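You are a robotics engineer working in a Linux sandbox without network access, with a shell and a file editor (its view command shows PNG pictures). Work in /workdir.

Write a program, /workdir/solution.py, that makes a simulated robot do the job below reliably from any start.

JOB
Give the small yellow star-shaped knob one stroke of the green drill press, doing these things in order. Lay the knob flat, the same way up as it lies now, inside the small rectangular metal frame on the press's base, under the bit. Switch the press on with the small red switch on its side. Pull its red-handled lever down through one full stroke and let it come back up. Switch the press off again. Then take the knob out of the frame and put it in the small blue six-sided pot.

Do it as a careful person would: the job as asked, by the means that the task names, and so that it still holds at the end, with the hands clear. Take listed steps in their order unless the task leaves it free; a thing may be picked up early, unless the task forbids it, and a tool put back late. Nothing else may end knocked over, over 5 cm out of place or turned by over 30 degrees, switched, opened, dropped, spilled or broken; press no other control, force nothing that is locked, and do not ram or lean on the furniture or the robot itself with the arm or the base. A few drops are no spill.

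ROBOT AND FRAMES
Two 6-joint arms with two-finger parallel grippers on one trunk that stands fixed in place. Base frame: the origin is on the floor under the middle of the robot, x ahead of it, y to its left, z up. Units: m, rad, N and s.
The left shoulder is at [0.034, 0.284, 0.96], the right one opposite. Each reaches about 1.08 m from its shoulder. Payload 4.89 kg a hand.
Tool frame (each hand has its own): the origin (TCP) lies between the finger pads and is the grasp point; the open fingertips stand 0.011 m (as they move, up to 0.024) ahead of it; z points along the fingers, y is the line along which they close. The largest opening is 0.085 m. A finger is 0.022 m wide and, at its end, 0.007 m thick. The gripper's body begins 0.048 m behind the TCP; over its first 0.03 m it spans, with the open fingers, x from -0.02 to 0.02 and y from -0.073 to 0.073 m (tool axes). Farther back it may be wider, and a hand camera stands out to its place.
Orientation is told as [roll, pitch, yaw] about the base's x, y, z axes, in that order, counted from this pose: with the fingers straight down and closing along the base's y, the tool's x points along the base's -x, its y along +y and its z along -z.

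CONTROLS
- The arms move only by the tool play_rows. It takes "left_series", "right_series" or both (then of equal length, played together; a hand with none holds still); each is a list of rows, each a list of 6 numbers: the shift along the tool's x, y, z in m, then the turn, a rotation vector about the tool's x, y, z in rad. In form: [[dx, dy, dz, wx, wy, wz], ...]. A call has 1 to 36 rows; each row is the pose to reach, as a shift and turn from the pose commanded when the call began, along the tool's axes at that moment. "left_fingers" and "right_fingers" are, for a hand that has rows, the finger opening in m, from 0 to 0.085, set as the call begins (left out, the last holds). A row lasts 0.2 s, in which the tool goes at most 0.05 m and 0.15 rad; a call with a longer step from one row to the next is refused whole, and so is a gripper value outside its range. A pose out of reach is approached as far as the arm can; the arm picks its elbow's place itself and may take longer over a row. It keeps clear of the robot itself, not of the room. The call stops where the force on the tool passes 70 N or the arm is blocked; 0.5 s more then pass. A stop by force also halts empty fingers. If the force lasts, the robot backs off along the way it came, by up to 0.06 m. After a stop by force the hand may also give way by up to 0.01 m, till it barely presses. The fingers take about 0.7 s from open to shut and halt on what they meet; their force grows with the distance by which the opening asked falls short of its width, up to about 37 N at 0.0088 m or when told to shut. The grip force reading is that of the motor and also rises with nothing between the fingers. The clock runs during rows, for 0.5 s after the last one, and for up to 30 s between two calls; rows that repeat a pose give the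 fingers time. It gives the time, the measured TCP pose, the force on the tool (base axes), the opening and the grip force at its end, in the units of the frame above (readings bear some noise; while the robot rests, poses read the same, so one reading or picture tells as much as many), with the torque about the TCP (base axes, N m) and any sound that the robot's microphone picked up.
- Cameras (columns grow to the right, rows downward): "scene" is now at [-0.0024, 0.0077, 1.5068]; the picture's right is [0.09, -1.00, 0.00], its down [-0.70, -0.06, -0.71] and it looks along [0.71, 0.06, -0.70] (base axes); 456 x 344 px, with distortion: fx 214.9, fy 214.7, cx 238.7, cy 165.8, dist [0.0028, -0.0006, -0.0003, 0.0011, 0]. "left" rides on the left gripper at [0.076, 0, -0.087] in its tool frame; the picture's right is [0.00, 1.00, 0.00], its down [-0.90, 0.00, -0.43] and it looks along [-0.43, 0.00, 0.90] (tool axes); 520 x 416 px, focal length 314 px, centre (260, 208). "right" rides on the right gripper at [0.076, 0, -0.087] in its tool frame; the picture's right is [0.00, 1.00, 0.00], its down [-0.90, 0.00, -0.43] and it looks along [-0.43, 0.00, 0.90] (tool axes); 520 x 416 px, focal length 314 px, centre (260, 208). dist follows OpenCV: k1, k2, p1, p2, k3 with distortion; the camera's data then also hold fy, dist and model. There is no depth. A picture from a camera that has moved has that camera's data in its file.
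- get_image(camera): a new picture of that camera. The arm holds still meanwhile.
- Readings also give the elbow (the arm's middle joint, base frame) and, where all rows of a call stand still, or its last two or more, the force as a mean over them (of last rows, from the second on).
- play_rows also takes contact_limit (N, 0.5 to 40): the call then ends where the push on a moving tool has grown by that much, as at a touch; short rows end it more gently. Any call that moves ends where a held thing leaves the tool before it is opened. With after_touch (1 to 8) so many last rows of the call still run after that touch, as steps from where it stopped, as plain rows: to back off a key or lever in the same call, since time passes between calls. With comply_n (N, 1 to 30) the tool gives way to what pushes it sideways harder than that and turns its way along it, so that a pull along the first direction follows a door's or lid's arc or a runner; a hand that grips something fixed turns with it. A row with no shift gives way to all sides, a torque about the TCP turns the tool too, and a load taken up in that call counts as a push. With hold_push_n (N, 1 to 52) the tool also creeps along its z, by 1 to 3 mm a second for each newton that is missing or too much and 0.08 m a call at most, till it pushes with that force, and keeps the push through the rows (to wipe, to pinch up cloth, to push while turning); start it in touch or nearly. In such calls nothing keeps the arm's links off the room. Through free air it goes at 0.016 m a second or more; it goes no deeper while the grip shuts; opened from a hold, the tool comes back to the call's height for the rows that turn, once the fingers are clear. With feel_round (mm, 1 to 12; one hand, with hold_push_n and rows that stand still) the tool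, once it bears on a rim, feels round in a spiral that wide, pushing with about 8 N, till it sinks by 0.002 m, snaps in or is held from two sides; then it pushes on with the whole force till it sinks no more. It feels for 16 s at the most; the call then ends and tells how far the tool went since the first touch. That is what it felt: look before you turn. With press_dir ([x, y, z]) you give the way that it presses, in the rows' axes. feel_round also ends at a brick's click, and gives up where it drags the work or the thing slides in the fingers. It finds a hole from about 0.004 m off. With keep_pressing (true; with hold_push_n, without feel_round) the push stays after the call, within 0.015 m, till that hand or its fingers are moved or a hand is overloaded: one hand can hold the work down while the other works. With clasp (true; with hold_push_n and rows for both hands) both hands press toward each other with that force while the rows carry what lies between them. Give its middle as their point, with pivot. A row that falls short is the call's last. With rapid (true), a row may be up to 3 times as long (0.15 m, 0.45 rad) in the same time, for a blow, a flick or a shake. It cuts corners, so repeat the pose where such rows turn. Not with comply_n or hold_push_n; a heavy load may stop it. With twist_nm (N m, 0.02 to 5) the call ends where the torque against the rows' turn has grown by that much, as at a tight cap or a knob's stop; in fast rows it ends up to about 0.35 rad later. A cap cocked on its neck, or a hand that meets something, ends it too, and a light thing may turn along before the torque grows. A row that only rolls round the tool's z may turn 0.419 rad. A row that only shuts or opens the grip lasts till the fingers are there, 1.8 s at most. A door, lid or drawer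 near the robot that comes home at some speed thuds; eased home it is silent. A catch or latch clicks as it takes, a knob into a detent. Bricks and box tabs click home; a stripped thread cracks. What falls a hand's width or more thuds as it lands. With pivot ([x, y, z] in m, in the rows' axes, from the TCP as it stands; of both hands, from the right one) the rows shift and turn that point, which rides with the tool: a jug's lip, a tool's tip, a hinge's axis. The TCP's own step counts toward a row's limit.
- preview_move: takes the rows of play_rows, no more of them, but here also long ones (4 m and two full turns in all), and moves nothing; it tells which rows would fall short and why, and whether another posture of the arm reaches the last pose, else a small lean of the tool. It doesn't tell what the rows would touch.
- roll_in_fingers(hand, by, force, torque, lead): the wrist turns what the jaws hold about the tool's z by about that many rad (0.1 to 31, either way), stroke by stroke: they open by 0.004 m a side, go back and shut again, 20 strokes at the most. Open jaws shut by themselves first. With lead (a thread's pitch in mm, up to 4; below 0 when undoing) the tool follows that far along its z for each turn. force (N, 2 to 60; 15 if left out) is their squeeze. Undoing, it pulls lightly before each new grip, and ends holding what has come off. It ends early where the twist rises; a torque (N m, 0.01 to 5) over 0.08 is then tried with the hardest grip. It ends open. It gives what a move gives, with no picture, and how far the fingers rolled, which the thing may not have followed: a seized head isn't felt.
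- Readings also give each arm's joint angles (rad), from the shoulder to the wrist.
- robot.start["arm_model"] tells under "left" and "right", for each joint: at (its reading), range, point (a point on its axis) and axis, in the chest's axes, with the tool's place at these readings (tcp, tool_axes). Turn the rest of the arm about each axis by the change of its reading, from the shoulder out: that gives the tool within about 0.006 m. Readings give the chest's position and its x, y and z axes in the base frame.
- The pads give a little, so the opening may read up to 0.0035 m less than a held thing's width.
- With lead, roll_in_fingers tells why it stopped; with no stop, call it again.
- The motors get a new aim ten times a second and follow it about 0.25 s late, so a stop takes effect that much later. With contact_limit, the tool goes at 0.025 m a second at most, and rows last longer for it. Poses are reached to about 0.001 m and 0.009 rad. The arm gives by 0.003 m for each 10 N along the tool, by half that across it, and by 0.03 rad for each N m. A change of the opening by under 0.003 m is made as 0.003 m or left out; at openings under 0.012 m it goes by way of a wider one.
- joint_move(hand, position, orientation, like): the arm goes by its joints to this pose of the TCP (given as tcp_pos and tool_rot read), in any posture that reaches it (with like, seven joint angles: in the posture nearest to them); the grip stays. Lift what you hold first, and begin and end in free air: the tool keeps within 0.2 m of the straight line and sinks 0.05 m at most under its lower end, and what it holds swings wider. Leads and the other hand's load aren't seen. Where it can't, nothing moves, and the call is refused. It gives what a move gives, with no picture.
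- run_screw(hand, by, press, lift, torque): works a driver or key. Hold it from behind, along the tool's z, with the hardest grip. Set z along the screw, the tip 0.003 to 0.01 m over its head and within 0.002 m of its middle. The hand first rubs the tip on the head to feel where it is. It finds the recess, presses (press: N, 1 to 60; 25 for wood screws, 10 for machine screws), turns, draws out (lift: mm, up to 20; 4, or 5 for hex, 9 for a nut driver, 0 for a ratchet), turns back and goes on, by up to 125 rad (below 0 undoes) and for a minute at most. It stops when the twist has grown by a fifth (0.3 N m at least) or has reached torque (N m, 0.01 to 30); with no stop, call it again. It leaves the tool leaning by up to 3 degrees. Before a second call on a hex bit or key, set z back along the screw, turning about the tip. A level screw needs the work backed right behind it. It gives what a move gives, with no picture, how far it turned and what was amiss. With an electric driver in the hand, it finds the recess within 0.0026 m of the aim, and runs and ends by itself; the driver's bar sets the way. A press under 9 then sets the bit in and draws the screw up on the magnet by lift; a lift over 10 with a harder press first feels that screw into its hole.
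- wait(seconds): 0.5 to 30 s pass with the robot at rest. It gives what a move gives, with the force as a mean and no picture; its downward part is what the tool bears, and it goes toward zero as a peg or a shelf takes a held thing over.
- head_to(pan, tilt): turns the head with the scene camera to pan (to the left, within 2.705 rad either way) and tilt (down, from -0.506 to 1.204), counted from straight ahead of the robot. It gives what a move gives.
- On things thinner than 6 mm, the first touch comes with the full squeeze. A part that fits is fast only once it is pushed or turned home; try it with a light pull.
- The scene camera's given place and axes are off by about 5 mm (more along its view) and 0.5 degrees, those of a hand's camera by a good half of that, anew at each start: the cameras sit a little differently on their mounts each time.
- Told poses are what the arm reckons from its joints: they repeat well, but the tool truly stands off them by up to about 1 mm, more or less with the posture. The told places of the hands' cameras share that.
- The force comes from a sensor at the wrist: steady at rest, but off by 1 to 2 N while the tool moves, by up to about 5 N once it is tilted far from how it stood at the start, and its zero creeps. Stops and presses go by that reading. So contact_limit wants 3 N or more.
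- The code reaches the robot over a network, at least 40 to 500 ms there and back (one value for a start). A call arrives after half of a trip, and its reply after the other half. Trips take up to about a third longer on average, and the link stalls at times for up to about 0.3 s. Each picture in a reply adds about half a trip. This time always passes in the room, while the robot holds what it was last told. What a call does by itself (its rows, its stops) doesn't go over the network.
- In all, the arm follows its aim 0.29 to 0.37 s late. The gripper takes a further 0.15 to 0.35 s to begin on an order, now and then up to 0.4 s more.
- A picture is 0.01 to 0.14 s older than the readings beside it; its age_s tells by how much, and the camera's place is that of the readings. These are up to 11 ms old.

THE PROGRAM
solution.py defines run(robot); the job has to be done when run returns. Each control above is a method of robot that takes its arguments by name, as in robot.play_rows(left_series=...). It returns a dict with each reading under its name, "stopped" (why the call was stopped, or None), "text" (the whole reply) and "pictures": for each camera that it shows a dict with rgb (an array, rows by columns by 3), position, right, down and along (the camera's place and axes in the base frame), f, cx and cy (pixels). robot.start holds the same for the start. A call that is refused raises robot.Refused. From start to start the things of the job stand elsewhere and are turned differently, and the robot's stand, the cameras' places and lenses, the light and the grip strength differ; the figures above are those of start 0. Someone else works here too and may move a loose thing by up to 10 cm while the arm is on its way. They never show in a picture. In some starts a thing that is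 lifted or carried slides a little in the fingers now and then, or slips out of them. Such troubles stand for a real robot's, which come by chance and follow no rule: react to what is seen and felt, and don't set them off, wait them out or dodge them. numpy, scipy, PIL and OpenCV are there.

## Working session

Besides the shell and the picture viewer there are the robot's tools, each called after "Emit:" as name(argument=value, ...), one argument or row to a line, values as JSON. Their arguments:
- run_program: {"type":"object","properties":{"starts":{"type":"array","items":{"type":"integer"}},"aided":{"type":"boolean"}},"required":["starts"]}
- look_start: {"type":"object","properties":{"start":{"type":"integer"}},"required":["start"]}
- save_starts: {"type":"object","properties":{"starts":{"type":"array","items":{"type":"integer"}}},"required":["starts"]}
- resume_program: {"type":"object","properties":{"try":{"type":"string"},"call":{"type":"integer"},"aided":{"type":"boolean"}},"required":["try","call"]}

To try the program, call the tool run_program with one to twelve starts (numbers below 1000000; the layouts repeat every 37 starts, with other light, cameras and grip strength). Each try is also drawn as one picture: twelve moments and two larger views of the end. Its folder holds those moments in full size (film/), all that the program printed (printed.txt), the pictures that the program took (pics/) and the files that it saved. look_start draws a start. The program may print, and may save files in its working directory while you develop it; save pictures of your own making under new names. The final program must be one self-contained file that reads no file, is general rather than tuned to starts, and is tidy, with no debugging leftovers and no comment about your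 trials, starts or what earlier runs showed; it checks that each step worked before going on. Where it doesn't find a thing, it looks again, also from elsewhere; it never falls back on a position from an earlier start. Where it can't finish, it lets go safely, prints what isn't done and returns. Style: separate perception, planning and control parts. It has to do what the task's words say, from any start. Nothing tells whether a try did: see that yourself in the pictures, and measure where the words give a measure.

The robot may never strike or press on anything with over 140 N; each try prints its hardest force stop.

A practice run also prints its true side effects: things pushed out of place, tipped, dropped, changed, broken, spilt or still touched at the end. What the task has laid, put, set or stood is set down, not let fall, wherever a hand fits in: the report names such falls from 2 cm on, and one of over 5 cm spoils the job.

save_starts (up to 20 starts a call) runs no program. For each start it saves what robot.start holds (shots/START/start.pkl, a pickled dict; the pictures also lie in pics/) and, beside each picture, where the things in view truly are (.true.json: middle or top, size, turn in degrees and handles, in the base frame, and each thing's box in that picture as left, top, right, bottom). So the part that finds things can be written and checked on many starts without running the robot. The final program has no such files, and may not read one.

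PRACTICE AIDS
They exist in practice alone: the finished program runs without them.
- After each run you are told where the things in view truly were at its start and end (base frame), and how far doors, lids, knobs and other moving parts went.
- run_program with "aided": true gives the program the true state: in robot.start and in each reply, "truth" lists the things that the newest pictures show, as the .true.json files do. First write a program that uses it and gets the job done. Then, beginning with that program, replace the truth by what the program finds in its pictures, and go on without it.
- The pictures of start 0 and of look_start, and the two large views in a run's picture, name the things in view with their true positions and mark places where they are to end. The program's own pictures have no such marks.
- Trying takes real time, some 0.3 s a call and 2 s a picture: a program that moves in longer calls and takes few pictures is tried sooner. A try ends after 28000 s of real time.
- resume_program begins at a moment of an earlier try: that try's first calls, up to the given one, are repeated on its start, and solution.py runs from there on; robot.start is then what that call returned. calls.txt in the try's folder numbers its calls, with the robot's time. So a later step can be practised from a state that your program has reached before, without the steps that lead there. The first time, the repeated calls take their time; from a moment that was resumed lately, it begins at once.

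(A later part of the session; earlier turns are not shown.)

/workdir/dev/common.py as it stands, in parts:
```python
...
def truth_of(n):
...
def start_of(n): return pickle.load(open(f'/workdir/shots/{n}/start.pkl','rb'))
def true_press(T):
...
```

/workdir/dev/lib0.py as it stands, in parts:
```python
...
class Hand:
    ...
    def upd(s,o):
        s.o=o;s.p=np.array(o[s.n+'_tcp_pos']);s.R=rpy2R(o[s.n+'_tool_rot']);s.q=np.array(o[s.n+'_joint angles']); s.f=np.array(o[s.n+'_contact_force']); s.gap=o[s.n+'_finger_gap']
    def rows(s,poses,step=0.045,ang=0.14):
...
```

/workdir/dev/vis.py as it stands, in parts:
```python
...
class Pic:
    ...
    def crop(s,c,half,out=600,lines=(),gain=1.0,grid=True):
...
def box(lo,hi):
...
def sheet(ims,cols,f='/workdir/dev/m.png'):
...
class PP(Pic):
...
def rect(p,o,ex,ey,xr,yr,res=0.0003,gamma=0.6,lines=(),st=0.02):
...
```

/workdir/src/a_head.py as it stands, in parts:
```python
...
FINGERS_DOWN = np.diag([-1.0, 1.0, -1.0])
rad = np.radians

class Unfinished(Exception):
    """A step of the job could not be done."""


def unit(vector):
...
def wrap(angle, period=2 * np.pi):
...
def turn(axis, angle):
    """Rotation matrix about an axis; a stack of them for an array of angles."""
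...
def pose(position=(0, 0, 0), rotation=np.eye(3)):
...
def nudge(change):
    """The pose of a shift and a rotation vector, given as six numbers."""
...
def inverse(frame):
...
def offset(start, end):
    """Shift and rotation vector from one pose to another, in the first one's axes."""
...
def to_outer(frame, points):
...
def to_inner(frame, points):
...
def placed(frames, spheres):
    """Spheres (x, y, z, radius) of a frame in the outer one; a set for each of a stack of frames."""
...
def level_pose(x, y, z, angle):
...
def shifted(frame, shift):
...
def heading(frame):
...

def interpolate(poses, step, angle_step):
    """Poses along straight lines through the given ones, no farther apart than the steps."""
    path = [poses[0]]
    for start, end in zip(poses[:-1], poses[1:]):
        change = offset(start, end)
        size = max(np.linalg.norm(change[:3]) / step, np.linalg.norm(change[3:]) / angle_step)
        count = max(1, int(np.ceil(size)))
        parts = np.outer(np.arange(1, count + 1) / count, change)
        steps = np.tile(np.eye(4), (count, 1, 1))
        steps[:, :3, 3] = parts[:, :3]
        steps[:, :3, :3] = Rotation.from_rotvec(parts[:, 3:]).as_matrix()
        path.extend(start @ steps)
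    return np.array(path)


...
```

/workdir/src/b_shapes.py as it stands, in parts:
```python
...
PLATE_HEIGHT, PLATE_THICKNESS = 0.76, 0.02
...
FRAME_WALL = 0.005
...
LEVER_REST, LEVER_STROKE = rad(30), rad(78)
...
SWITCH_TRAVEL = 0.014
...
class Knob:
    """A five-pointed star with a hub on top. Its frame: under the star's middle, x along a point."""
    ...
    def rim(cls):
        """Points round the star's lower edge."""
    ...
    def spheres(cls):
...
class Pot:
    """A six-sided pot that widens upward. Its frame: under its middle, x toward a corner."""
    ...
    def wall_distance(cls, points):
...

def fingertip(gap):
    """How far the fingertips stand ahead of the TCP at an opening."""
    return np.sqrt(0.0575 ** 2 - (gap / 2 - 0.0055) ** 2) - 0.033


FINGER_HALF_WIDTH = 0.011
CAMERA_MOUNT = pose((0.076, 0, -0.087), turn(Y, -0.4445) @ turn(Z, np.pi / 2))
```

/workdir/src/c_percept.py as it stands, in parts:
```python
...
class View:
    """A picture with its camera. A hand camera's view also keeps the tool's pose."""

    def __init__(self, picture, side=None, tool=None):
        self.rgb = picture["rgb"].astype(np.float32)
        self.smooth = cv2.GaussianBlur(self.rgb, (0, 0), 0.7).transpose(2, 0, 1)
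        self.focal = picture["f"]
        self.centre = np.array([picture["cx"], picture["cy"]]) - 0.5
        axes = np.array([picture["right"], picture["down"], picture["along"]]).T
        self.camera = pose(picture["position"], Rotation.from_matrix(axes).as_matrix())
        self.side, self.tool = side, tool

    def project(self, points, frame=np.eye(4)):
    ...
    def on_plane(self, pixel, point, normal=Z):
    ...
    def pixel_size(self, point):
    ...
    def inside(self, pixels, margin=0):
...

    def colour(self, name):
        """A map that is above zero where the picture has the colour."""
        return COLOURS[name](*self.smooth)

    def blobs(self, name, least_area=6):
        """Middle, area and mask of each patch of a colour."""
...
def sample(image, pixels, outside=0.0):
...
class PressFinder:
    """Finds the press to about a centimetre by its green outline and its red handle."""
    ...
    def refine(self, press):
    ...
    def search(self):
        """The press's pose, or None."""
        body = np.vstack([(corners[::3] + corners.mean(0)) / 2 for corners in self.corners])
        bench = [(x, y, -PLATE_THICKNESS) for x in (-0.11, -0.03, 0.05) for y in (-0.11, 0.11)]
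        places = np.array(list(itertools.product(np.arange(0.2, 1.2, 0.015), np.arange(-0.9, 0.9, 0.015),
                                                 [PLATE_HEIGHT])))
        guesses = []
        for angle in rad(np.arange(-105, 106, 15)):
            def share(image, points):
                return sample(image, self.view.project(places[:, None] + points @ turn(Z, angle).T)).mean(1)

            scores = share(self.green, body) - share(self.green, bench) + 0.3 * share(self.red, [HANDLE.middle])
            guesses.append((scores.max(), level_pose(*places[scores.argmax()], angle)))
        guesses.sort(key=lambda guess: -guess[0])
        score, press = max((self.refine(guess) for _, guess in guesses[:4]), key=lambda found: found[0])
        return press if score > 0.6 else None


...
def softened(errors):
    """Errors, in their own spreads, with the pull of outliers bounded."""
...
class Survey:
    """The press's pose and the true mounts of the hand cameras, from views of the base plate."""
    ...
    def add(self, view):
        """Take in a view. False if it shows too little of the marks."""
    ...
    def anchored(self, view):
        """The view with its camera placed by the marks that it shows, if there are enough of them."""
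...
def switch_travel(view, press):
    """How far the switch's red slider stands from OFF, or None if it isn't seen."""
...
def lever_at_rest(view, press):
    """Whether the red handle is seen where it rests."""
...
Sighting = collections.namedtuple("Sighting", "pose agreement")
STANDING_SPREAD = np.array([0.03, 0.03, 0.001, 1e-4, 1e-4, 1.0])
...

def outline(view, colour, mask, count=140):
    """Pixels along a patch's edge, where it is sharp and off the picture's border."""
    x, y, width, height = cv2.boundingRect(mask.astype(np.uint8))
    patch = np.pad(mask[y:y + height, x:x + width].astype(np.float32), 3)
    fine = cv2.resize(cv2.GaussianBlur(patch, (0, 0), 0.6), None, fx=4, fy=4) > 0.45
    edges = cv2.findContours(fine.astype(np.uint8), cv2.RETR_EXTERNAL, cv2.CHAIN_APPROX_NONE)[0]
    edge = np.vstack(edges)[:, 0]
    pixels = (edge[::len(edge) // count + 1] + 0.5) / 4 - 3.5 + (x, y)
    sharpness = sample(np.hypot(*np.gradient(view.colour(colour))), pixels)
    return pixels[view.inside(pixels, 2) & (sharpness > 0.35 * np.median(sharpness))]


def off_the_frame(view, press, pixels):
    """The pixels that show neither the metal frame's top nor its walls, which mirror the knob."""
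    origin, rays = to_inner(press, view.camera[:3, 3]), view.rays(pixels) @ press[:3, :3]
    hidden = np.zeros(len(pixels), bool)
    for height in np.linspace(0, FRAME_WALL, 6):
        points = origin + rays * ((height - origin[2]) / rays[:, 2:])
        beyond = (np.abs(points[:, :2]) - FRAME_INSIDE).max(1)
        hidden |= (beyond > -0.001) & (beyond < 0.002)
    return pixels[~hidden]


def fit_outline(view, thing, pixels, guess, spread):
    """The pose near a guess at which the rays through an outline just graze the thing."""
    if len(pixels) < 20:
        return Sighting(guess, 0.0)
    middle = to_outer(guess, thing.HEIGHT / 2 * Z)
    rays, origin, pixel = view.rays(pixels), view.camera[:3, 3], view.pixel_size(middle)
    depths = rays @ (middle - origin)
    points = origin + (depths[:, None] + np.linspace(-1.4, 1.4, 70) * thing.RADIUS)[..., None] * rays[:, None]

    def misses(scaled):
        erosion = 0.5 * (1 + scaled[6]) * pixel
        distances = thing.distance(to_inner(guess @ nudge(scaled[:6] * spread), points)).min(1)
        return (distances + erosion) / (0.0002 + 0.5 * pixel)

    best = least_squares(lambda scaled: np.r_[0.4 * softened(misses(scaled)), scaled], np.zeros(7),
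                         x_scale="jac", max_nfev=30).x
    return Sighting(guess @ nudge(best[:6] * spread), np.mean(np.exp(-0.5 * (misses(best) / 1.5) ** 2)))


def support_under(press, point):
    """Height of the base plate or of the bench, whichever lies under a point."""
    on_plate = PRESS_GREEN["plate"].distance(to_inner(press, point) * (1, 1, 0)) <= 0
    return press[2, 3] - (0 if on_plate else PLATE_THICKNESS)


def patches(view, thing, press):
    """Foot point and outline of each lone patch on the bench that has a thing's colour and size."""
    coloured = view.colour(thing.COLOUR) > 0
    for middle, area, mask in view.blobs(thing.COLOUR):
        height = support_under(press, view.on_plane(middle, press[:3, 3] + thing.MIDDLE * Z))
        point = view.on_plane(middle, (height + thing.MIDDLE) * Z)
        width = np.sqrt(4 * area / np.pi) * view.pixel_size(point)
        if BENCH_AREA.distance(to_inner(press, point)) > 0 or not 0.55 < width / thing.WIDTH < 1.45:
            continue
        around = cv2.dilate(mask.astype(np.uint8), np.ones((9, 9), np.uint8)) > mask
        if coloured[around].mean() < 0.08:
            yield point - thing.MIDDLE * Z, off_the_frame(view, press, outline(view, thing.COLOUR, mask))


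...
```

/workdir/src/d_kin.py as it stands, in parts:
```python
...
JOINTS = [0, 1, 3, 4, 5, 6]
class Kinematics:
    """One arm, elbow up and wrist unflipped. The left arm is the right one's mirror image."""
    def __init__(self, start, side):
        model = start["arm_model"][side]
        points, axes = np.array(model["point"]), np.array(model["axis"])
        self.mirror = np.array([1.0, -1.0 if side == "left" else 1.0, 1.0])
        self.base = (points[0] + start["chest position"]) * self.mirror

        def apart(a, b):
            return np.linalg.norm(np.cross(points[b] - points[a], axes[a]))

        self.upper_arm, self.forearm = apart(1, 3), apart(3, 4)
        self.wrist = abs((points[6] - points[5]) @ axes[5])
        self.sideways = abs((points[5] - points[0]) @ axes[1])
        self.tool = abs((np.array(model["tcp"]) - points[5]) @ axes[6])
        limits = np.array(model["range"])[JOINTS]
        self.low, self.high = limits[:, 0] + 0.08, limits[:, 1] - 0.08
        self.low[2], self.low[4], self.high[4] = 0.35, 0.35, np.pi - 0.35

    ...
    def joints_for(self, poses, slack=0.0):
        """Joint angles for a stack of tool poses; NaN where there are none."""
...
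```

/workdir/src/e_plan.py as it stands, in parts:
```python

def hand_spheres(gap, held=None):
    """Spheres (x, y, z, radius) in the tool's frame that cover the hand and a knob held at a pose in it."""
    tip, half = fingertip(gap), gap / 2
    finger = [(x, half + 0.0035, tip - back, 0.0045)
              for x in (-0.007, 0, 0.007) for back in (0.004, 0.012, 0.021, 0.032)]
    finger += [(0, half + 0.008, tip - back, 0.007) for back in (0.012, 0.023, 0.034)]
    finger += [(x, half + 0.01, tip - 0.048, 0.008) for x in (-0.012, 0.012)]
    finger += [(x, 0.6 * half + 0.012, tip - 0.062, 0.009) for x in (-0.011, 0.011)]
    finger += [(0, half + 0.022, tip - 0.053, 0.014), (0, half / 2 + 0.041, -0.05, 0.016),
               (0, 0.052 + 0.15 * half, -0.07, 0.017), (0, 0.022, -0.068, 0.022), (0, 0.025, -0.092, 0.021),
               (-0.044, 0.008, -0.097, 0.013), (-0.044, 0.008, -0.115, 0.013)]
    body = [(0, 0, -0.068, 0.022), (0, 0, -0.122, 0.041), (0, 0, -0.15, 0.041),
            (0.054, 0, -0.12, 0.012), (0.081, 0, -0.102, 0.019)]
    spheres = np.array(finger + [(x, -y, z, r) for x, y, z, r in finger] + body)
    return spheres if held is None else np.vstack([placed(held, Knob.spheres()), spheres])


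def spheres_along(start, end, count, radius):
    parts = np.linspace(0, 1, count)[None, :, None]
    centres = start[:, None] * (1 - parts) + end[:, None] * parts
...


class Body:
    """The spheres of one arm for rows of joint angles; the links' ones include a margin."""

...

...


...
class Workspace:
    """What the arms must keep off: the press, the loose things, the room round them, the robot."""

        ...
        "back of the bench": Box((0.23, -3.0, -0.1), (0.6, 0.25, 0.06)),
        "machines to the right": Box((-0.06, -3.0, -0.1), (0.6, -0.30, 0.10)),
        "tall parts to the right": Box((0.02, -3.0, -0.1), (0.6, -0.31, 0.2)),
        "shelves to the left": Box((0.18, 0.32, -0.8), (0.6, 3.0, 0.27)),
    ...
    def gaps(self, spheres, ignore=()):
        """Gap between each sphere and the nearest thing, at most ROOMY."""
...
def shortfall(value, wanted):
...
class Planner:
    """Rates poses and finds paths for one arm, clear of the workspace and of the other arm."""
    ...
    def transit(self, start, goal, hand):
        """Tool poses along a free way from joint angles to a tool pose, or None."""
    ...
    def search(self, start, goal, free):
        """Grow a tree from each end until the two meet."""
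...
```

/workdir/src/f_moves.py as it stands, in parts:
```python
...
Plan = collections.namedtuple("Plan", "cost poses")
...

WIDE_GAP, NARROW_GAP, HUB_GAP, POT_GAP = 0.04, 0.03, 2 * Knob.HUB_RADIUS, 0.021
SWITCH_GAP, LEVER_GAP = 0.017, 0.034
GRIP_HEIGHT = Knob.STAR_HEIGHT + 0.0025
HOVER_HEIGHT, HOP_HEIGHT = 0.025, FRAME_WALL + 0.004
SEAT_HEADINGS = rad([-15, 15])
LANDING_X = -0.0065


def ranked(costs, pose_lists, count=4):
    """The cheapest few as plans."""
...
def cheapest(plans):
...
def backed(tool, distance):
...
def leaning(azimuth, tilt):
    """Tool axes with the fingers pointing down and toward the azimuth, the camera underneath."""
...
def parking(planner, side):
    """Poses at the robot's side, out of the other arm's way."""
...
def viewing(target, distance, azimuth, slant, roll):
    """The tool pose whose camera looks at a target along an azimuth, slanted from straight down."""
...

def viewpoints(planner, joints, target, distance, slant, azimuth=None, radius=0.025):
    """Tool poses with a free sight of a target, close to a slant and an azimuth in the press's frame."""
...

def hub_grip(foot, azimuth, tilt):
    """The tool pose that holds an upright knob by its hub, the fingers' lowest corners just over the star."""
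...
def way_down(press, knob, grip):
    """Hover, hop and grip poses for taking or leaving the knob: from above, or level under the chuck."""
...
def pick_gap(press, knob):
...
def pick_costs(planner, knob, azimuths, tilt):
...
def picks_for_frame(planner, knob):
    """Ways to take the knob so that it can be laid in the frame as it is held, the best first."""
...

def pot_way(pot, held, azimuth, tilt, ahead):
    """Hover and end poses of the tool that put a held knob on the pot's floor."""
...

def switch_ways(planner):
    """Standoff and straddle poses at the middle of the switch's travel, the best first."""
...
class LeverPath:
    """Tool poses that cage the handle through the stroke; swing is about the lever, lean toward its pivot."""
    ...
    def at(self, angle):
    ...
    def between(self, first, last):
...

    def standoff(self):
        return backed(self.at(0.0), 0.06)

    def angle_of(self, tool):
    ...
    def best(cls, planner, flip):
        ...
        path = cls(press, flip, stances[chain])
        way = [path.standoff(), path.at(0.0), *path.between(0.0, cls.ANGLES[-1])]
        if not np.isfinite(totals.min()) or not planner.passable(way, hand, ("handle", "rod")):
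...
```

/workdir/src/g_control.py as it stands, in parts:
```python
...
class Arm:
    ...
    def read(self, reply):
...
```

```bash
cd /workdir/dev && cat > t.py <<'E'
from common import *
from vis import *
ims=[]
for n in (19,31,16,27,34,21):
    s=start_of(n);T=truth_of(n);P=true_press(T)
    for cam in('scene','right'):
        p=PP({'pic':s['pictures'][cam]},P)
        W=Workspace
        L=box((-0.06,-0.5,-0.02),(0.2,-0.30,0.10))+box((0.02,-0.5,-0.02),(0.2,-0.31,0.2))
        ims.append(p.crop(np.array([0.03,-0.3,0.03]),50 if cam=='scene' else 150,480,L,1.3,False))
sheet(ims,4)
E
python t.py; ls ../runs/00[3-5]*/pics | head -80
```

```text
../runs/003_start35/pics:
000_left.json
000_left.png
000_right.json
000_right.png
000_scene.json
000_scene.png
004_right.json
004_right.png
006_right.json
006_right.png
009_right.json
009_right.png
011_right.json
011_right.png
013_right.json
013_right.png
016_right.json
016_right.png
018_right.json
018_right.png
021_right.json
021_right.png
023_right.json
023_right.png
026_right.json
026_right.png
028_right.json
028_right.png
033_left.json
033_left.png
036_left.json
036_left.png
038_left.json
038_left.png
040_left.json
040_left.png
043_left.json
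043_left.png
045_left.json
045_left.png

../runs/004_start35/pics:
034_scene.json
034_scene.png
036_scene.json
036_scene.png
038_scene.json
038_scene.png
040_scene.json
040_scene.png

../runs/005_start35/pics:
000_left.json
000_left.png
000_right.json
000_right.png
000_scene.json
000_scene.png
004_right.json
004_right.png
006_right.json
006_right.png
009_right.json
009_right.png
011_right.json
011_right.png
014_right.json
014_right.png
016_right.json
016_right.png
019_right.json
019_right.png
021_right.json
021_right.png
024_right.json
024_right.png
028_left.json
028_left.png
031_left.json
```

View /workdir/dev/m.png

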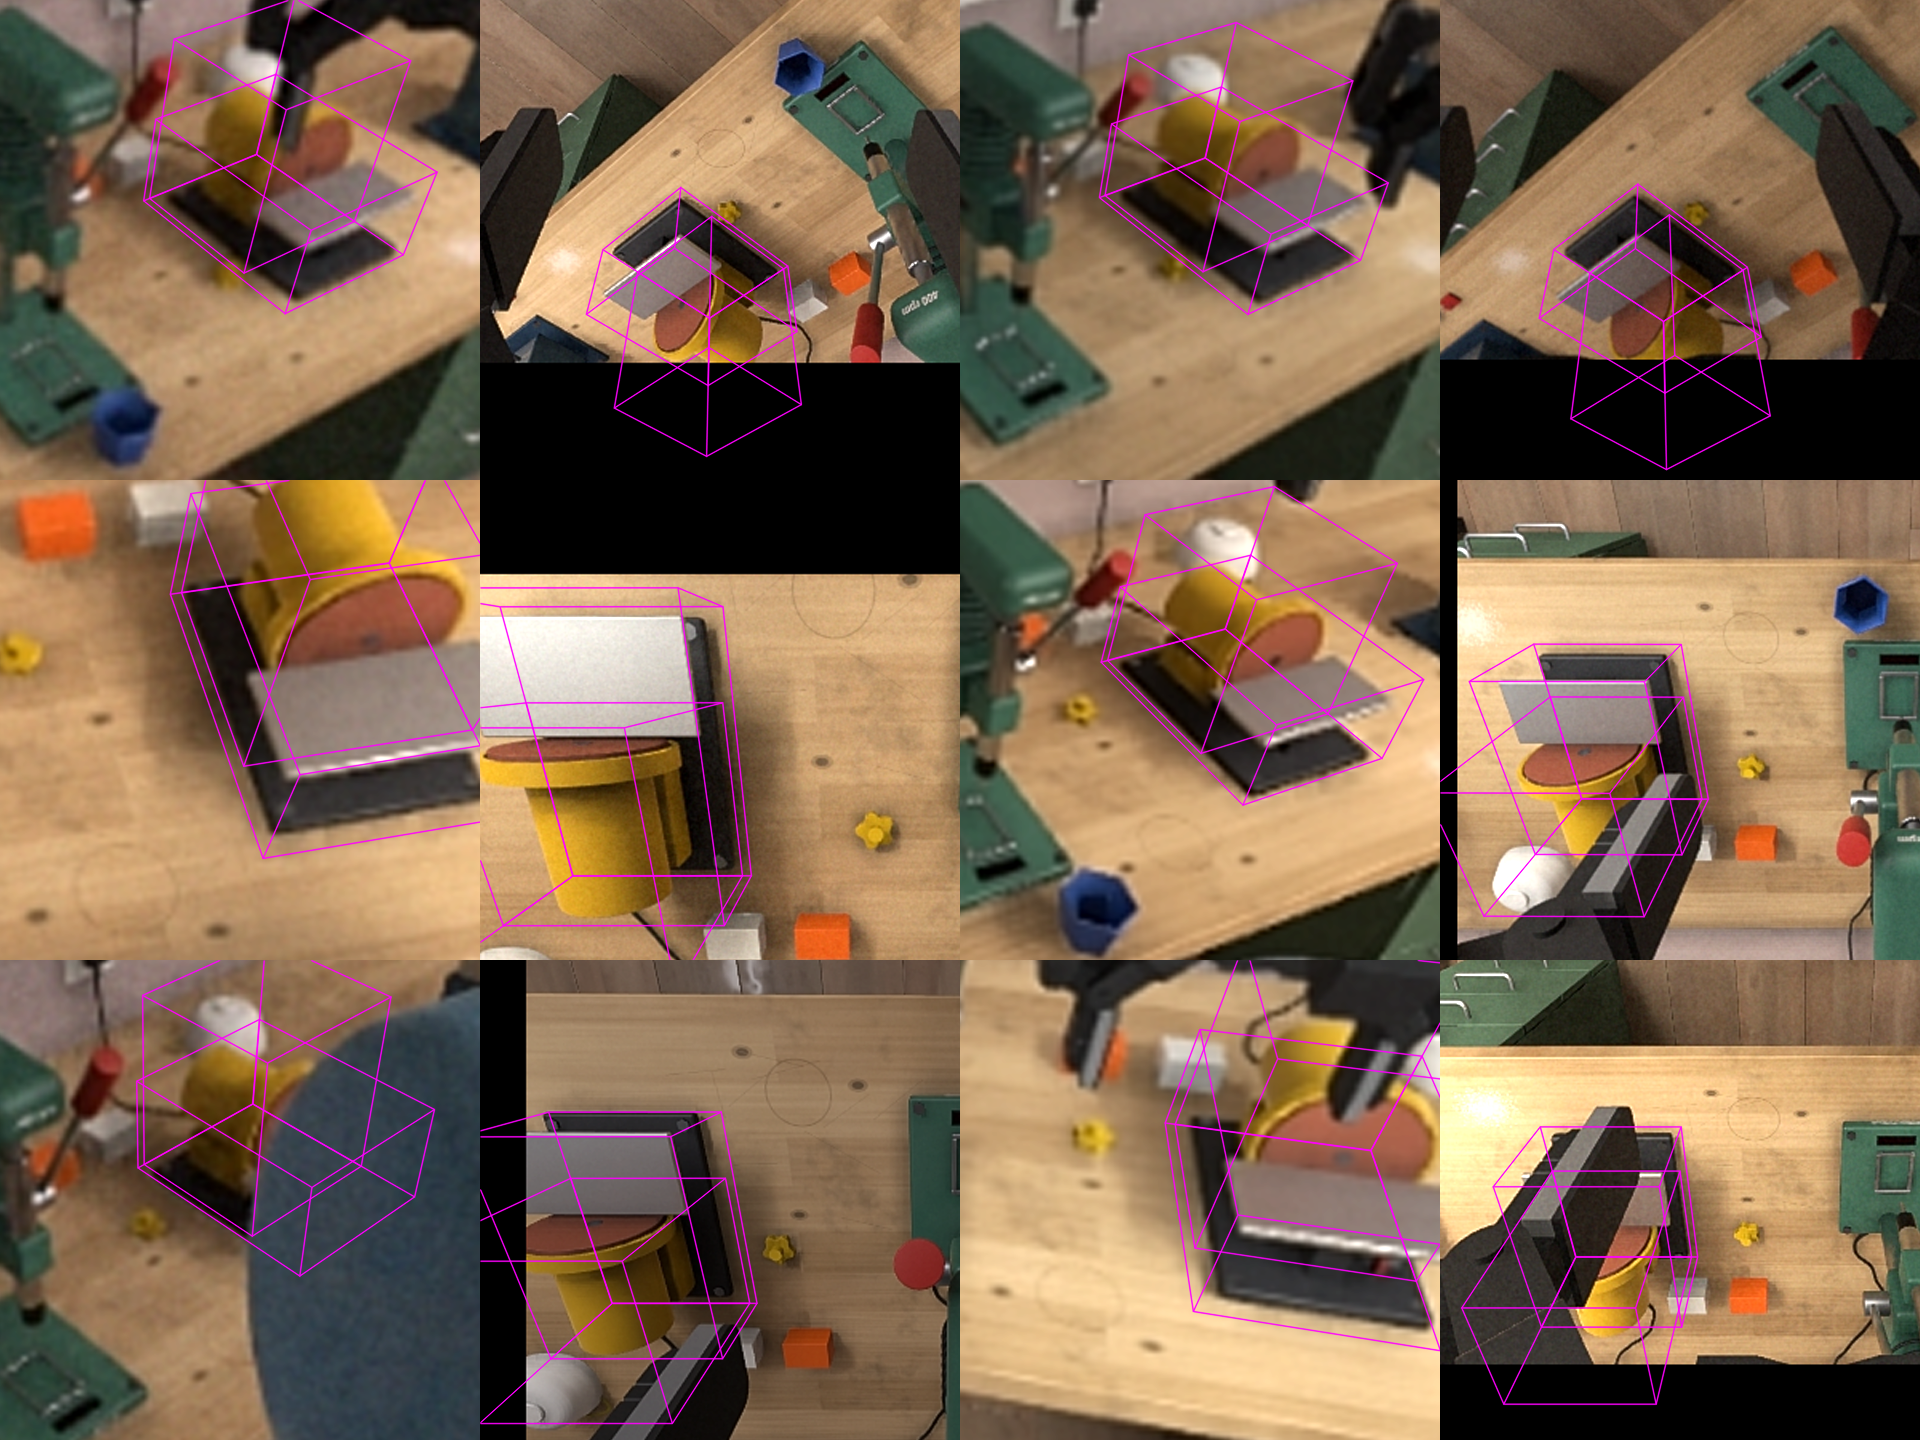

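```bash
cd /workdir/dev && cat > t.py <<'E'
from common import *
from vis import *
ims=[]
for z in(-0.008,0.075):
  for n in (16,27,19,4):
    s=start_of(n);T=truth_of(n);P=true_press(T)
    p=PP({'pic':s['pictures']['right']},P)
    ims.append(rect(p,[0,0,z],X,Y,(-0.1,0.32),(-0.52,-0.1),res=0.0009,st=0.04))
sheet(ims,4)
E
python t.py
```

```text
(no output)
```

View /workdir/dev/m.png

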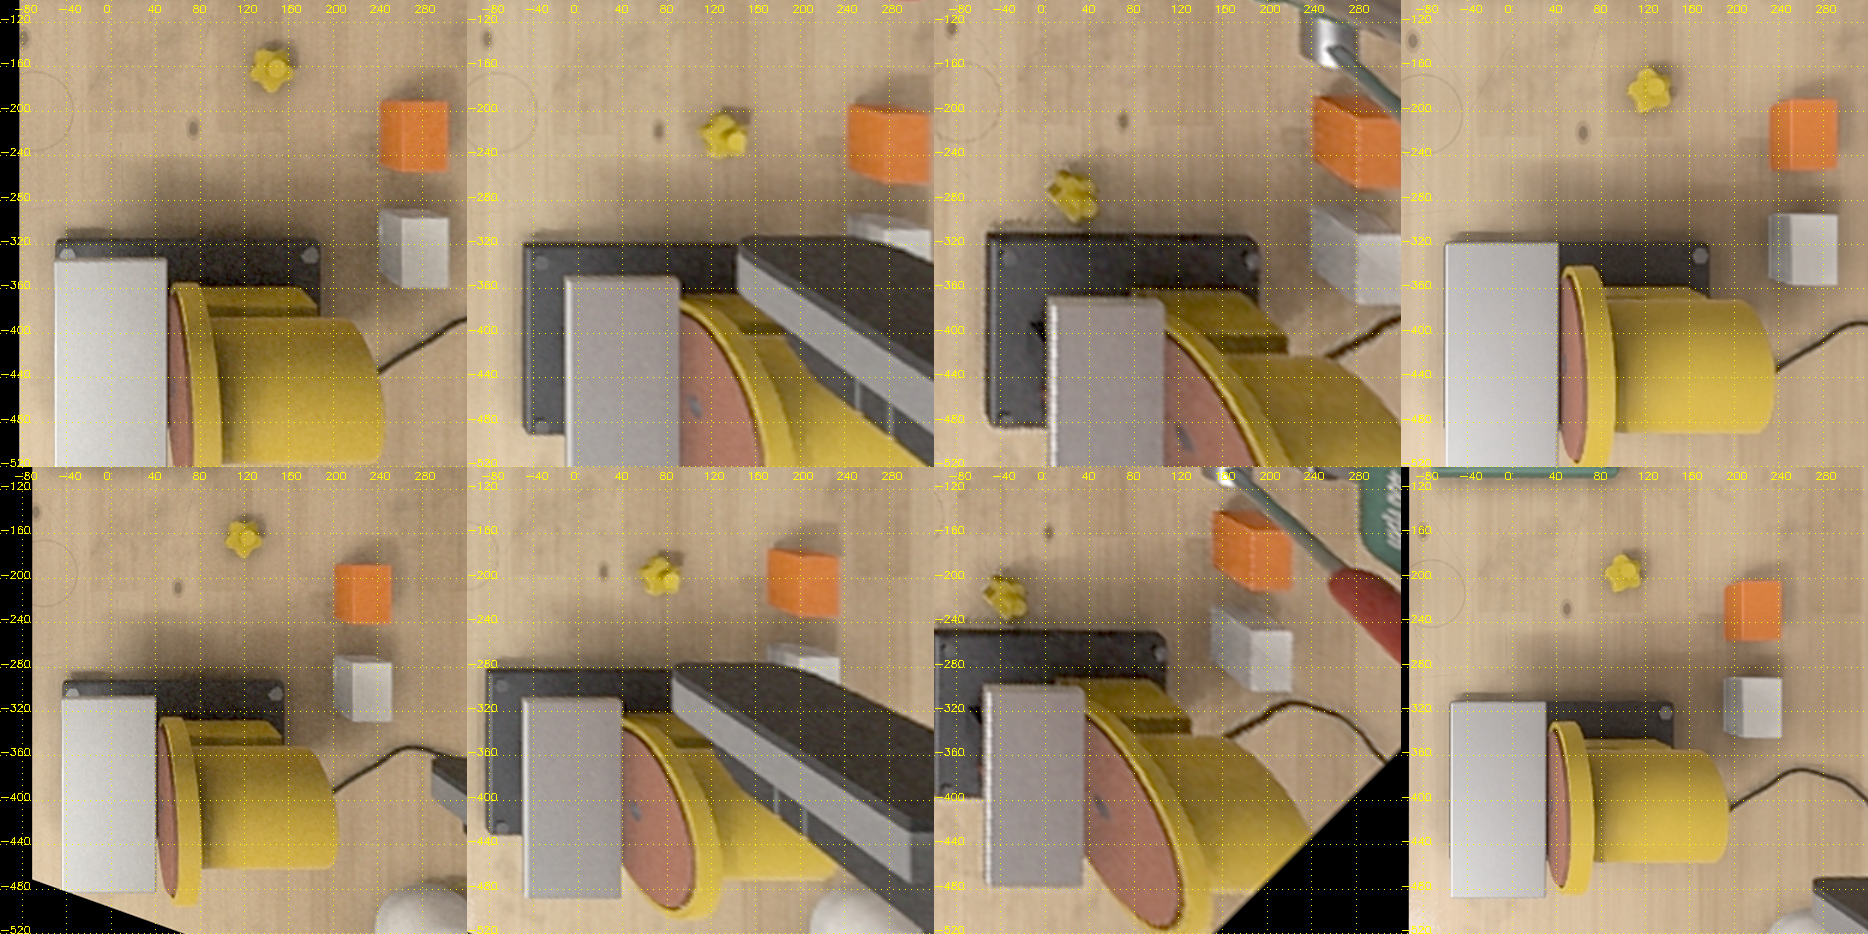

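```bash
cd /workdir && python - <<'E'
def sub(f,a,b):
    s=open(f).read(); assert s.count(a)==1,(f,a,s.count(a)); open(f,'w').write(s.replace(a,b)) 
sub('src/e_plan.py','(-0.06, -3.0, -0.1), (0.6, -0.30, 0.10)','(-0.06, -3.0, -0.1), (0.6, -0.308, 0.09)')
sub('src/e_plan.py','(0.02, -3.0, -0.1), (0.6, -0.31, 0.2)','(0.03, -3.0, -0.1), (0.6, -0.32, 0.2)')
E
cd dev; cat > t.py <<'E'
from common import *
pot=np.eye(4)
for gt in (30,36,42,50):
  held=inverse(hub_grip(np.zeros(3),0,rad(gt)))
  for az in(0,30):
    for gap in(0.016,0.021):
      out=''
      for t in(0,10,15,20,25,30,35):
        r=[]
        for ahead in(0,0.002):
          w=pot_way(pot,held,rad(az),rad(t),ahead); sp=placed(w[1],hand_spheres(gap)); d=Pot.wall_distance(sp[:,:3])-sp[:,3]
          k=placed(w[1]@held,Knob.spheres()); dk=Pot.wall_distance(k[:,:3])-k[:,3]
          r.append('%4.1f(%4.1f)'%(1000*d.min(),1000*dk.min()))
        out+=' t%d '%t+' '.join(r)
      print(gt,az,gap,out)
E
python t.py
```

```text
30 0 0.016  t0 -1.9( 3.0) -3.6( 3.0) t10  0.3( 2.6) -1.4( 2.3) t15  1.5( 2.4) -0.2( 1.9) t20  2.8( 2.2)  1.1( 1.6) t25  2.1( 1.6)  2.2( 1.3) t30 -1.7( 1.0) -1.9( 1.2) t35 -0.7( 1.2) -1.8( 1.8)
30 0 0.021  t0 -3.1( 3.0) -4.8( 3.0) t10 -0.9( 2.6) -2.6( 2.3) t15  0.4( 2.4) -1.4( 1.9) t20  0.9( 2.2) -0.1( 1.6) t25  0.6( 1.6)  0.6( 1.3) t30 -1.1( 1.0) -1.7( 1.2) t35  0.4( 1.2) -0.9( 1.8)
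30 30 0.016  t0 -0.4( 2.9) -1.4( 1.3) t10  1.4( 2.1)  0.4( 0.1) t15  2.2( 1.7)  1.2(-0.3) t20  3.0( 1.3)  2.0(-0.7) t25  2.3( 1.1)  2.5(-0.9) t30 -1.9( 1.0) -1.9(-1.0) t35 -3.0( 1.5) -3.0(-0.5)
30 30 0.021  t0 -2.5( 2.9) -3.5( 1.3) t10 -0.8( 2.1) -1.8( 0.1) t15  0.1( 1.7) -0.9(-0.3) t20  0.9( 1.3) -0.1(-0.7) t25  1.7( 1.1)  0.7(-0.9) t30 -1.8( 1.0) -1.8(-1.0) t35 -2.3( 1.5) -2.7(-0.5)
36 0 0.016  t0 -3.8( 3.2) -5.5( 3.2) t10 -1.6( 2.8) -3.3( 2.8) t15 -0.4( 2.6) -2.1( 2.4) t20  1.0( 2.4) -0.8( 2.0) t25  2.3( 2.2)  0.6( 1.6) t30  0.3( 1.7)  0.3( 1.4) t35 -2.8( 1.1) -3.6( 1.2)
36 0 0.021  t0 -5.0( 3.2) -5.3( 3.2) t10 -2.8( 2.8) -4.5( 2.8) t15 -1.5( 2.6) -3.3( 2.4) t20 -0.2( 2.4) -1.9( 2.0) t25  1.0( 2.2) -0.6( 1.6) t30  0.4( 1.7)  0.4( 1.4) t35 -1.8( 1.1) -2.9( 1.2)
36 30 0.016  t0 -1.4( 3.2) -3.0( 2.2) t10  0.3( 2.6) -0.7( 0.8) t15  1.2( 2.2)  0.2( 0.2) t20  2.1( 1.8)  1.1(-0.2) t25  2.9( 1.4)  1.9(-0.6) t30  0.3( 1.1)  0.5(-0.9) t35 -3.9( 1.0) -3.9(-1.0)
36 30 0.021  t0 -3.6( 3.2) -4.6( 2.2) t10 -1.8( 2.6) -2.8( 0.8) t15 -0.9( 2.2) -1.9( 0.2) t20 -0.1( 1.8) -1.1(-0.2) t25  0.8( 1.4) -0.2(-0.6) t30  0.4( 1.1)  0.4(-0.9) t35 -3.6( 1.0) -3.7(-1.0)
42 0 0.016  t0 -5.1( 3.3) -5.4( 3.3) t10 -3.0( 3.0) -4.7( 3.0) t15 -1.8( 2.9) -3.5( 2.9) t20 -0.4( 2.7) -2.2( 2.5) t25  1.0( 2.5) -0.8( 2.0) t30  2.0( 2.2)  0.7( 1.7) t35 -1.7( 1.8) -1.8( 1.4)
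42 0 0.021  t0 -4.9( 3.3) -5.3( 3.3) t10 -4.2( 3.0) -5.1( 3.0) t15 -2.9( 2.9) -4.7( 2.9) t20 -1.6( 2.7) -3.3( 2.5) t25 -0.2( 2.5) -1.9( 2.0) t30  1.1( 2.2) -0.5( 1.7) t35 -1.1( 1.8) -1.6( 1.4)
42 30 0.016  t0 -2.5( 3.5) -4.5( 2.5) t10 -0.4( 3.0) -2.1( 1.6) t15  0.5( 2.7) -0.7( 0.9) t20  1.3( 2.3)  0.3( 0.3) t25  2.2( 1.9)  1.2(-0.1) t30  2.3( 1.5)  2.0(-0.5) t35 -1.8( 1.2) -1.8(-0.8)
42 30 0.021  t0 -4.3( 3.5) -5.3( 2.5) t10 -2.5( 3.0) -3.5( 1.6) t15 -1.7( 2.7) -2.7( 0.9) t20 -0.8( 2.3) -1.8( 0.3) t25  0.1( 1.9) -0.9(-0.1) t30  0.9( 1.5) -0.1(-0.5) t35 -1.7( 1.2) -1.7(-0.8)
50 0 0.016  t0 -5.3( 3.5) -5.0( 3.5) t10 -3.6( 3.3) -5.3( 3.3) t15 -2.3( 3.1) -4.1( 3.1) t20 -1.0( 3.0) -2.8( 3.0) t25  0.4( 2.8) -1.4( 2.8) t30  1.9( 2.6)  0.1( 2.3) t35  0.6( 2.4)  0.6( 1.9)
50 0 0.021  t0 -5.5( 3.5) -5.9( 3.5) t10 -4.8( 3.3) -4.5( 3.3) t15 -3.5( 3.1) -5.3( 3.1) t20 -2.2( 3.0) -3.9( 3.0) t25 -0.8( 2.8) -2.5( 2.8) t30  0.7( 2.6) -1.0( 2.3) t35  0.9( 2.4)  0.5( 1.9)
50 30 0.016  t0 -3.2( 3.9) -5.2( 2.9) t10 -0.8( 3.4) -2.8( 2.4) t15  0.2( 3.1) -1.4( 2.0) t20  1.1( 2.9)  0.1( 1.3) t25  2.0( 2.6)  1.0( 0.7) t30  2.9( 2.1)  1.9( 0.1) t35  0.6( 1.7)  0.7(-0.3)
50 30 0.021  t0 -4.6( 3.9) -5.6( 2.9) t10 -2.8( 3.4) -3.8( 2.4) t15 -1.9( 3.1) -2.9( 2.0) t20 -1.0( 2.9) -2.0( 1.3) t25 -0.1( 2.6) -1.1( 0.7) t30  0.8( 2.1) -0.2( 0.1) t35  0.7( 1.7)  0.6(-0.3)
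```

```bash
cd /workdir && python - <<'E'
def sub(f,a,b):
    s=open(f).read(); assert s.count(a)==1,(f,a,s.count(a)); open(f,'w').write(s.replace(a,b)) 
# hand shapes move to the shapes part
s=open('src/e_plan.py').read()
i=s.index('def hand_spheres'); j=s.index('def spheres_along')
hs=s[i:j]; open('src/e_plan.py','w').write(s[:i]+s[j:])
sub('src/b_shapes.py','''FINGER_HALF_WIDTH = 0.011
CAMERA_MOUNT = pose((0.076, 0, -0.087), turn(Y, -0.4445) @ turn(Z, np.pi / 2))
''',hs.rstrip()+'\n')
sub('src/b_shapes.py','''def fingertip(gap):''','''FINGER_HALF_WIDTH = 0.011
CAMERA_MOUNT = pose((0.076, 0, -0.087), turn(Y, -0.4445) @ turn(Z, np.pi / 2))


def fingertip(gap):''')
f='src/c_percept.py'
sub(f,'''    """A picture with its camera. A hand camera's view also keeps the tool's pose."""

    def __init__(self, picture, side=None, tool=None):''','''    """A picture with its camera. A hand camera's view also keeps the tool's pose and opening."""

    def __init__(self, picture, side=None, tool=None, gap=None):''')
sub(f,"self.side, self.tool = side, tool\n","self.side, self.tool, self.gap = side, tool, gap\n")
sub(f,'''    def colour(self, name):''','''    def past_the_fingers(self, pixels):
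        """The pixels that the camera's own fingers don't cover."""
        if self.tool is None:
            return pixels
        hand = hand_spheres(self.gap)
        fingers = placed(self.tool, hand[hand[:, 2] > -0.045])
        apart = np.linalg.norm(np.cross(self.rays(pixels)[:, None], fingers[:, :3] - self.camera[:3, 3]), axis=-1)
        return pixels[(apart > fingers[:, 3] + 0.001).all(1)]

    def colour(self, name):''')
s=open(f).read()
i=s.index('def outline('); j=s.index('def off_the_frame')
s=s[:i]+'''def outline(view, thing, press, mask, count=140):
    """Pixels along a patch's edge, where that is sharp and is the thing's own."""
    x, y, width, height = cv2.boundingRect(mask.astype(np.uint8))
    patch = np.pad(mask[y:y + height, x:x + width].astype(np.float32), 3)
    fine = cv2.resize(cv2.GaussianBlur(patch, (0, 0), 0.6), None, fx=4, fy=4)
    edges = cv2.findContours(np.uint8(fine > 0.45 * fine.max()), cv2.RETR_EXTERNAL, cv2.CHAIN_APPROX_NONE)[0]
    edge = np.vstack(edges)[:, 0]
    pixels = (edge[::len(edge) // count + 1] + 0.5) / 4 - 3.5 + (x, y)
    sharpness = sample(np.hypot(*np.gradient(view.colour(thing.COLOUR))), pixels)
    own = view.inside(pixels, 2) & (sharpness > 0.35 * np.median(sharpness))
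    if thing is not Knob:
        own &= sample(cv2.dilate(view.colour(Knob.COLOUR), np.ones((9, 9), np.uint8)), pixels) <= 0
    return view.past_the_fingers(off_the_frame(view, press, pixels[own]))


'''+s[j:]
i=s.index('def fit_outline('); j=s.index('def support_under')
s=s[:i]+'''def fit_outline(view, thing, pixels, guess, spread, about):
    """The pose near a guess at which the rays through an outline just graze the thing.

    The spread tells how far it may shift along and turn about the axes of the given frame.
    """
    if len(pixels) < 20:
        return Sighting(guess, 0.0)
    middle = to_outer(guess, thing.HEIGHT / 2 * Z)
    rays, origin, pixel = view.rays(pixels), view.camera[:3, 3], view.pixel_size(middle)
    depths = rays @ (middle - origin)
    points = origin + (depths[:, None] + np.linspace(-1.4, 1.4, 70) * thing.RADIUS)[..., None] * rays[:, None]

    def moved(scaled):
        return about @ nudge(scaled[:6] * spread) @ inverse(about) @ guess

    def misses(scaled):
        erosion = 0.5 * (1 + scaled[6]) * pixel
        return (thing.distance(to_inner(moved(scaled), points)).min(1) + erosion) / (0.0002 + 0.5 * pixel)

    best = least_squares(lambda scaled: np.r_[0.4 * softened(misses(scaled)), scaled], np.zeros(7),
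                         x_scale="jac", max_nfev=30).x
    return Sighting(moved(best), np.mean(np.exp(-0.5 * (misses(best) / 1.5) ** 2)))


'''+s[j:]
i=s.index('            yield point - thing.MIDDLE')
s=s[:i]+'''            yield point - thing.MIDDLE * Z, outline(view, thing, press, mask)


def find_standing(view, thing, press):
    """Sightings of a thing standing upright on the bench or on the press, the likeliest first."""
    sightings = []
    for foot, pixels in patches(view, thing, press):
        guesses = [level_pose(*foot, part * thing.PERIOD) for part in (0, 1 / 3, 2 / 3)]
        sightings.append(max((fit_outline(view, thing, pixels, guess, STANDING_SPREAD, guess) for guess in guesses),
                             key=lambda sighting: sighting.agreement))
    return sorted(sightings, key=lambda sighting: -sighting.agreement)


def find_near(view, thing, press, guess, spread=STANDING_SPREAD, about=None):
    """A sighting of a thing that should be close to a guess."""
    middle = to_outer(guess, thing.MIDDLE * Z)
    size = thing.WIDTH / view.pixel_size(middle)
    for centre, _, mask in view.blobs(thing.COLOUR, 0.2 * size ** 2):
        if np.linalg.norm(centre - view.project(middle)) < 0.6 * size:
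            pixels = outline(view, thing, press, mask)
            return fit_outline(view, thing, pixels, guess, spread, guess if about is None else about)
    return Sighting(guess, 0.0)


def knob_in_hand(view, press, held):
    """The knob's pose in the tool's frame: as it was taken, unless the view shows that it has slid."""
    knob = view.tool @ held
    hub = pose(to_outer(knob, 0.8 * Knob.HEIGHT * Z),
               np.column_stack([np.cross(view.tool[:3, 1], knob[:3, 2]), view.tool[:3, 1], knob[:3, 2]]))
    seen = find_near(view, Knob, press, knob, np.array([0.002, 0.001, 0.005, 0.01, 0.1, 0.2]), hub)
    change = offset(hub, seen.pose @ inverse(knob) @ hub)
    debug("in hand", seen.agreement, change)
    slid = seen.agreement > 0.6 and (np.abs(change) > (0.005, 0.003, 0.0025, 0.1, 0.14, 0.09)).any()
    return inverse(view.tool) @ seen.pose if slid else held


def knob_in_pot(view, pot):
    """Whether a view from above shows the knob's yellow on the pot's floor."""
    floor = to_outer(pot, (Pot.FLOOR + Knob.STAR_HEIGHT) * Z)
    least_area = 0.25 * (Knob.WIDTH / view.pixel_size(floor)) ** 2
    return any(np.linalg.norm(view.on_plane(middle, floor) - floor) < 0.015
               for middle, _, _ in view.blobs(Knob.COLOUR, least_area))
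'''
s=s.replace("return press if score > 0.6 else None","return press if score > 0.5 else None")
open(f,'w').write(s)

f='src/f_moves.py'
s=open(f).read()
i=s.index('def pot_way('); j=s.index('def switch_ways')
s=s[:i]+'''def picks(planner, knob, tilts):
    """Ways to take the knob from any side, the best first."""
    azimuths = rad(np.arange(-180, 180, 10))
    costs, ways = [], []
    for tilt in tilts:
        taking, pick_ways = pick_costs(planner, knob, azimuths, tilt)
        costs.extend(taking + 0.2 * np.abs(wrap(azimuths - heading(planner.workspace.press))) + tilt)
        ways.extend(pick_ways)
    return ranked(costs, ways)


def set_downs(planner, held):
    """Ways to lay a held knob on an open part of the bench, the best first."""
    press = planner.workspace.press
    spots = itertools.product((-0.13, -0.08, -0.03, 0.02), (-0.2, -0.16, -0.12, 0.12, 0.16), [-PLATE_THICKNESS])
    options = np.array([(*spot, angle) for spot in spots for angle in rad(np.arange(-180, 180, 30))])
    knobs = [press @ level_pose(*option) for option in options]
    ways = [way_down(press, knob, knob @ inverse(held)) for knob in knobs]
    around = np.array([(*to_outer(knob, 0.02 * Z), Knob.RADIUS) for knob in knobs])
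    crowded = shortfall(planner.workspace.gaps(around, ("bench", "knob")), 0.05)
    askew = [abs(heading(inverse(press) @ way[0] @ pose(rotation=FINGERS_DOWN))) for way in ways]
    costs = planner.costs(ways, hand_spheres(WIDE_GAP), ("knob",), wanted=0.012)
    return ranked(costs + 8 * crowded + 0.3 * np.array(askew) + 3 * np.hypot(*(options[:, :2] - (-0.05, -0.16)).T), ways)


def pot_way(pot, held, azimuth, tilt, ahead):
    """Hover and end poses of the tool that put a held knob on the pot's floor."""
    turned = leaning(azimuth, tilt) @ held[:3, :3]
    lowest = (Knob.rim() @ turned.T)[:, 2].min()
    star = pot[:3, 3] + ahead * turn(Z, azimuth)[:, 0] + (Pot.FLOOR - lowest) * Z
    end = pose(star - Knob.STAR_HEIGHT / 2 * turned[:, 2] * (1, 1, 0), turned) @ inverse(held)
    return [shifted(end, (Pot.HEIGHT - Pot.FLOOR + 0.015) * Z), end]


def pottings(planner, joints, pot, held):
    """Ways to put a held knob in the pot, the best first."""
    options = itertools.product(rad(np.arange(-180, 180, 15)), rad([15, 20, 24, 28]), (-0.0015, 0))
    ways = np.array([pot_way(pot, held, *option) for option in options])
    spheres = placed(inverse(pot) @ ways[:, 1], hand_spheres(POT_GAP, held))
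    room = (Pot.wall_distance(spheres[..., :3]) - spheres[..., 3]).min(1)
    slopes = np.arccos(np.clip((ways[:, 1] @ held)[:, 2, 2], -1, 1))
    effort = np.nan_to_num(planner.effort(planner.kinematics.joints_for(ways[:, 0]), joints))
    costs = planner.costs(ways, hand_spheres(POT_GAP), ("knob", "pot"))
    return ranked(costs + 500 * np.maximum(0.003 - room, 0) + 2 * slopes ** 2 + effort, ways)


'''+s[j:]
s=s.replace('''WIDE_GAP, NARROW_GAP, HUB_GAP, POT_GAP = 0.04, 0.03, 2 * Knob.HUB_RADIUS, 0.021
SWITCH_GAP, LEVER_GAP = 0.017, 0.034''','''VIEW_GAP, WIDE_GAP, NARROW_GAP, HUB_GAP = 0.05, 0.04, 0.03, 2 * Knob.HUB_RADIUS
POT_GAP, SWITCH_GAP, LEVER_GAP = 0.021, 0.017, 0.034''')
i=s.index('def viewpoints('); j=s.index('def hub_grip')
s=s[:i]+'''def viewpoints(planner, joints, target, distance, slant, azimuth=None):
    """Tool poses with an open sight of a target, close to a slant and an azimuth in the press's frame."""
    workspace = planner.workspace
    options = np.array(list(itertools.product((distance, 1.25 * distance), rad(np.arange(-120, 121, 15)),
                                              slant + rad([-12, 0, 12, 24]), rad([-45, 0, 45]))))
    tools = np.array([viewing(target, far, heading(workspace.press) + bearing, lean, roll)
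                      for far, bearing, lean, roll in options])
    liking = np.abs(options - (distance, azimuth or 0, slant, 0)) @ (5, 0.1 if azimuth is None else 2, 2, 0.3)
    liking += planner.effort(planner.kinematics.joints_for(tools), joints)
    cameras = (tools @ CAMERA_MOUNT)[:, :3, 3]
    sight = spheres_along(target + 0.03 * unit(cameras - target), cameras, 12, -workspace.doubt)
    targets = [thing.NAME for thing, place in workspace.places.items() if apart(place, pose(target)) < thing.RADIUS]
    hidden = shortfall(workspace.gaps(sight, ("bench", "plate", "bit", "knob", *targets)).min(1), 0.025)
    costs = planner.costs(tools[:, None], hand_spheres(VIEW_GAP), need=0.012, wanted=0.03)
    return ranked(costs + liking + 8 * hidden, tools[:, None])


'''+s[j:]
open(f,'w').write(s)
sub('src/a_head.py','''def interpolate(poses''','''def apart(first, second):
    """How far apart two poses are, seen from above."""
    return np.linalg.norm(first[:2, 3] - second[:2, 3])


def interpolate(poses''')
sub('src/a_head.py','''class Unfinished(Exception):
    """A step of the job could not be done."""
''','''class Setback(Exception):
    """Something went otherwise than planned; the step may be tried again."""


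class Unfinished(Exception):
    """A step of the job could not be done."""
''')
sub('src/d_kin.py','def apart(a, b):','def link(a, b):'); sub('src/d_kin.py','apart(1, 3), apart(3, 4)','link(1, 3), link(3, 4)')
sub('src/c_percept.py','''        apart = np.linalg.norm(np.cross(self.rays(pixels)[:, None], fingers[:, :3] - self.camera[:3, 3]), axis=-1)
        return pixels[(apart > fingers[:, 3] + 0.001).all(1)]''','''        misses = np.linalg.norm(np.cross(self.rays(pixels)[:, None], fingers[:, :3] - self.camera[:3, 3]), axis=-1)
        return pixels[(misses > fingers[:, 3] + 0.001).all(1)]''')
E
cat > src/g_control.py <<'E'


# =============================================================================
# Control
# =============================================================================

SIDES = ("right", "left")
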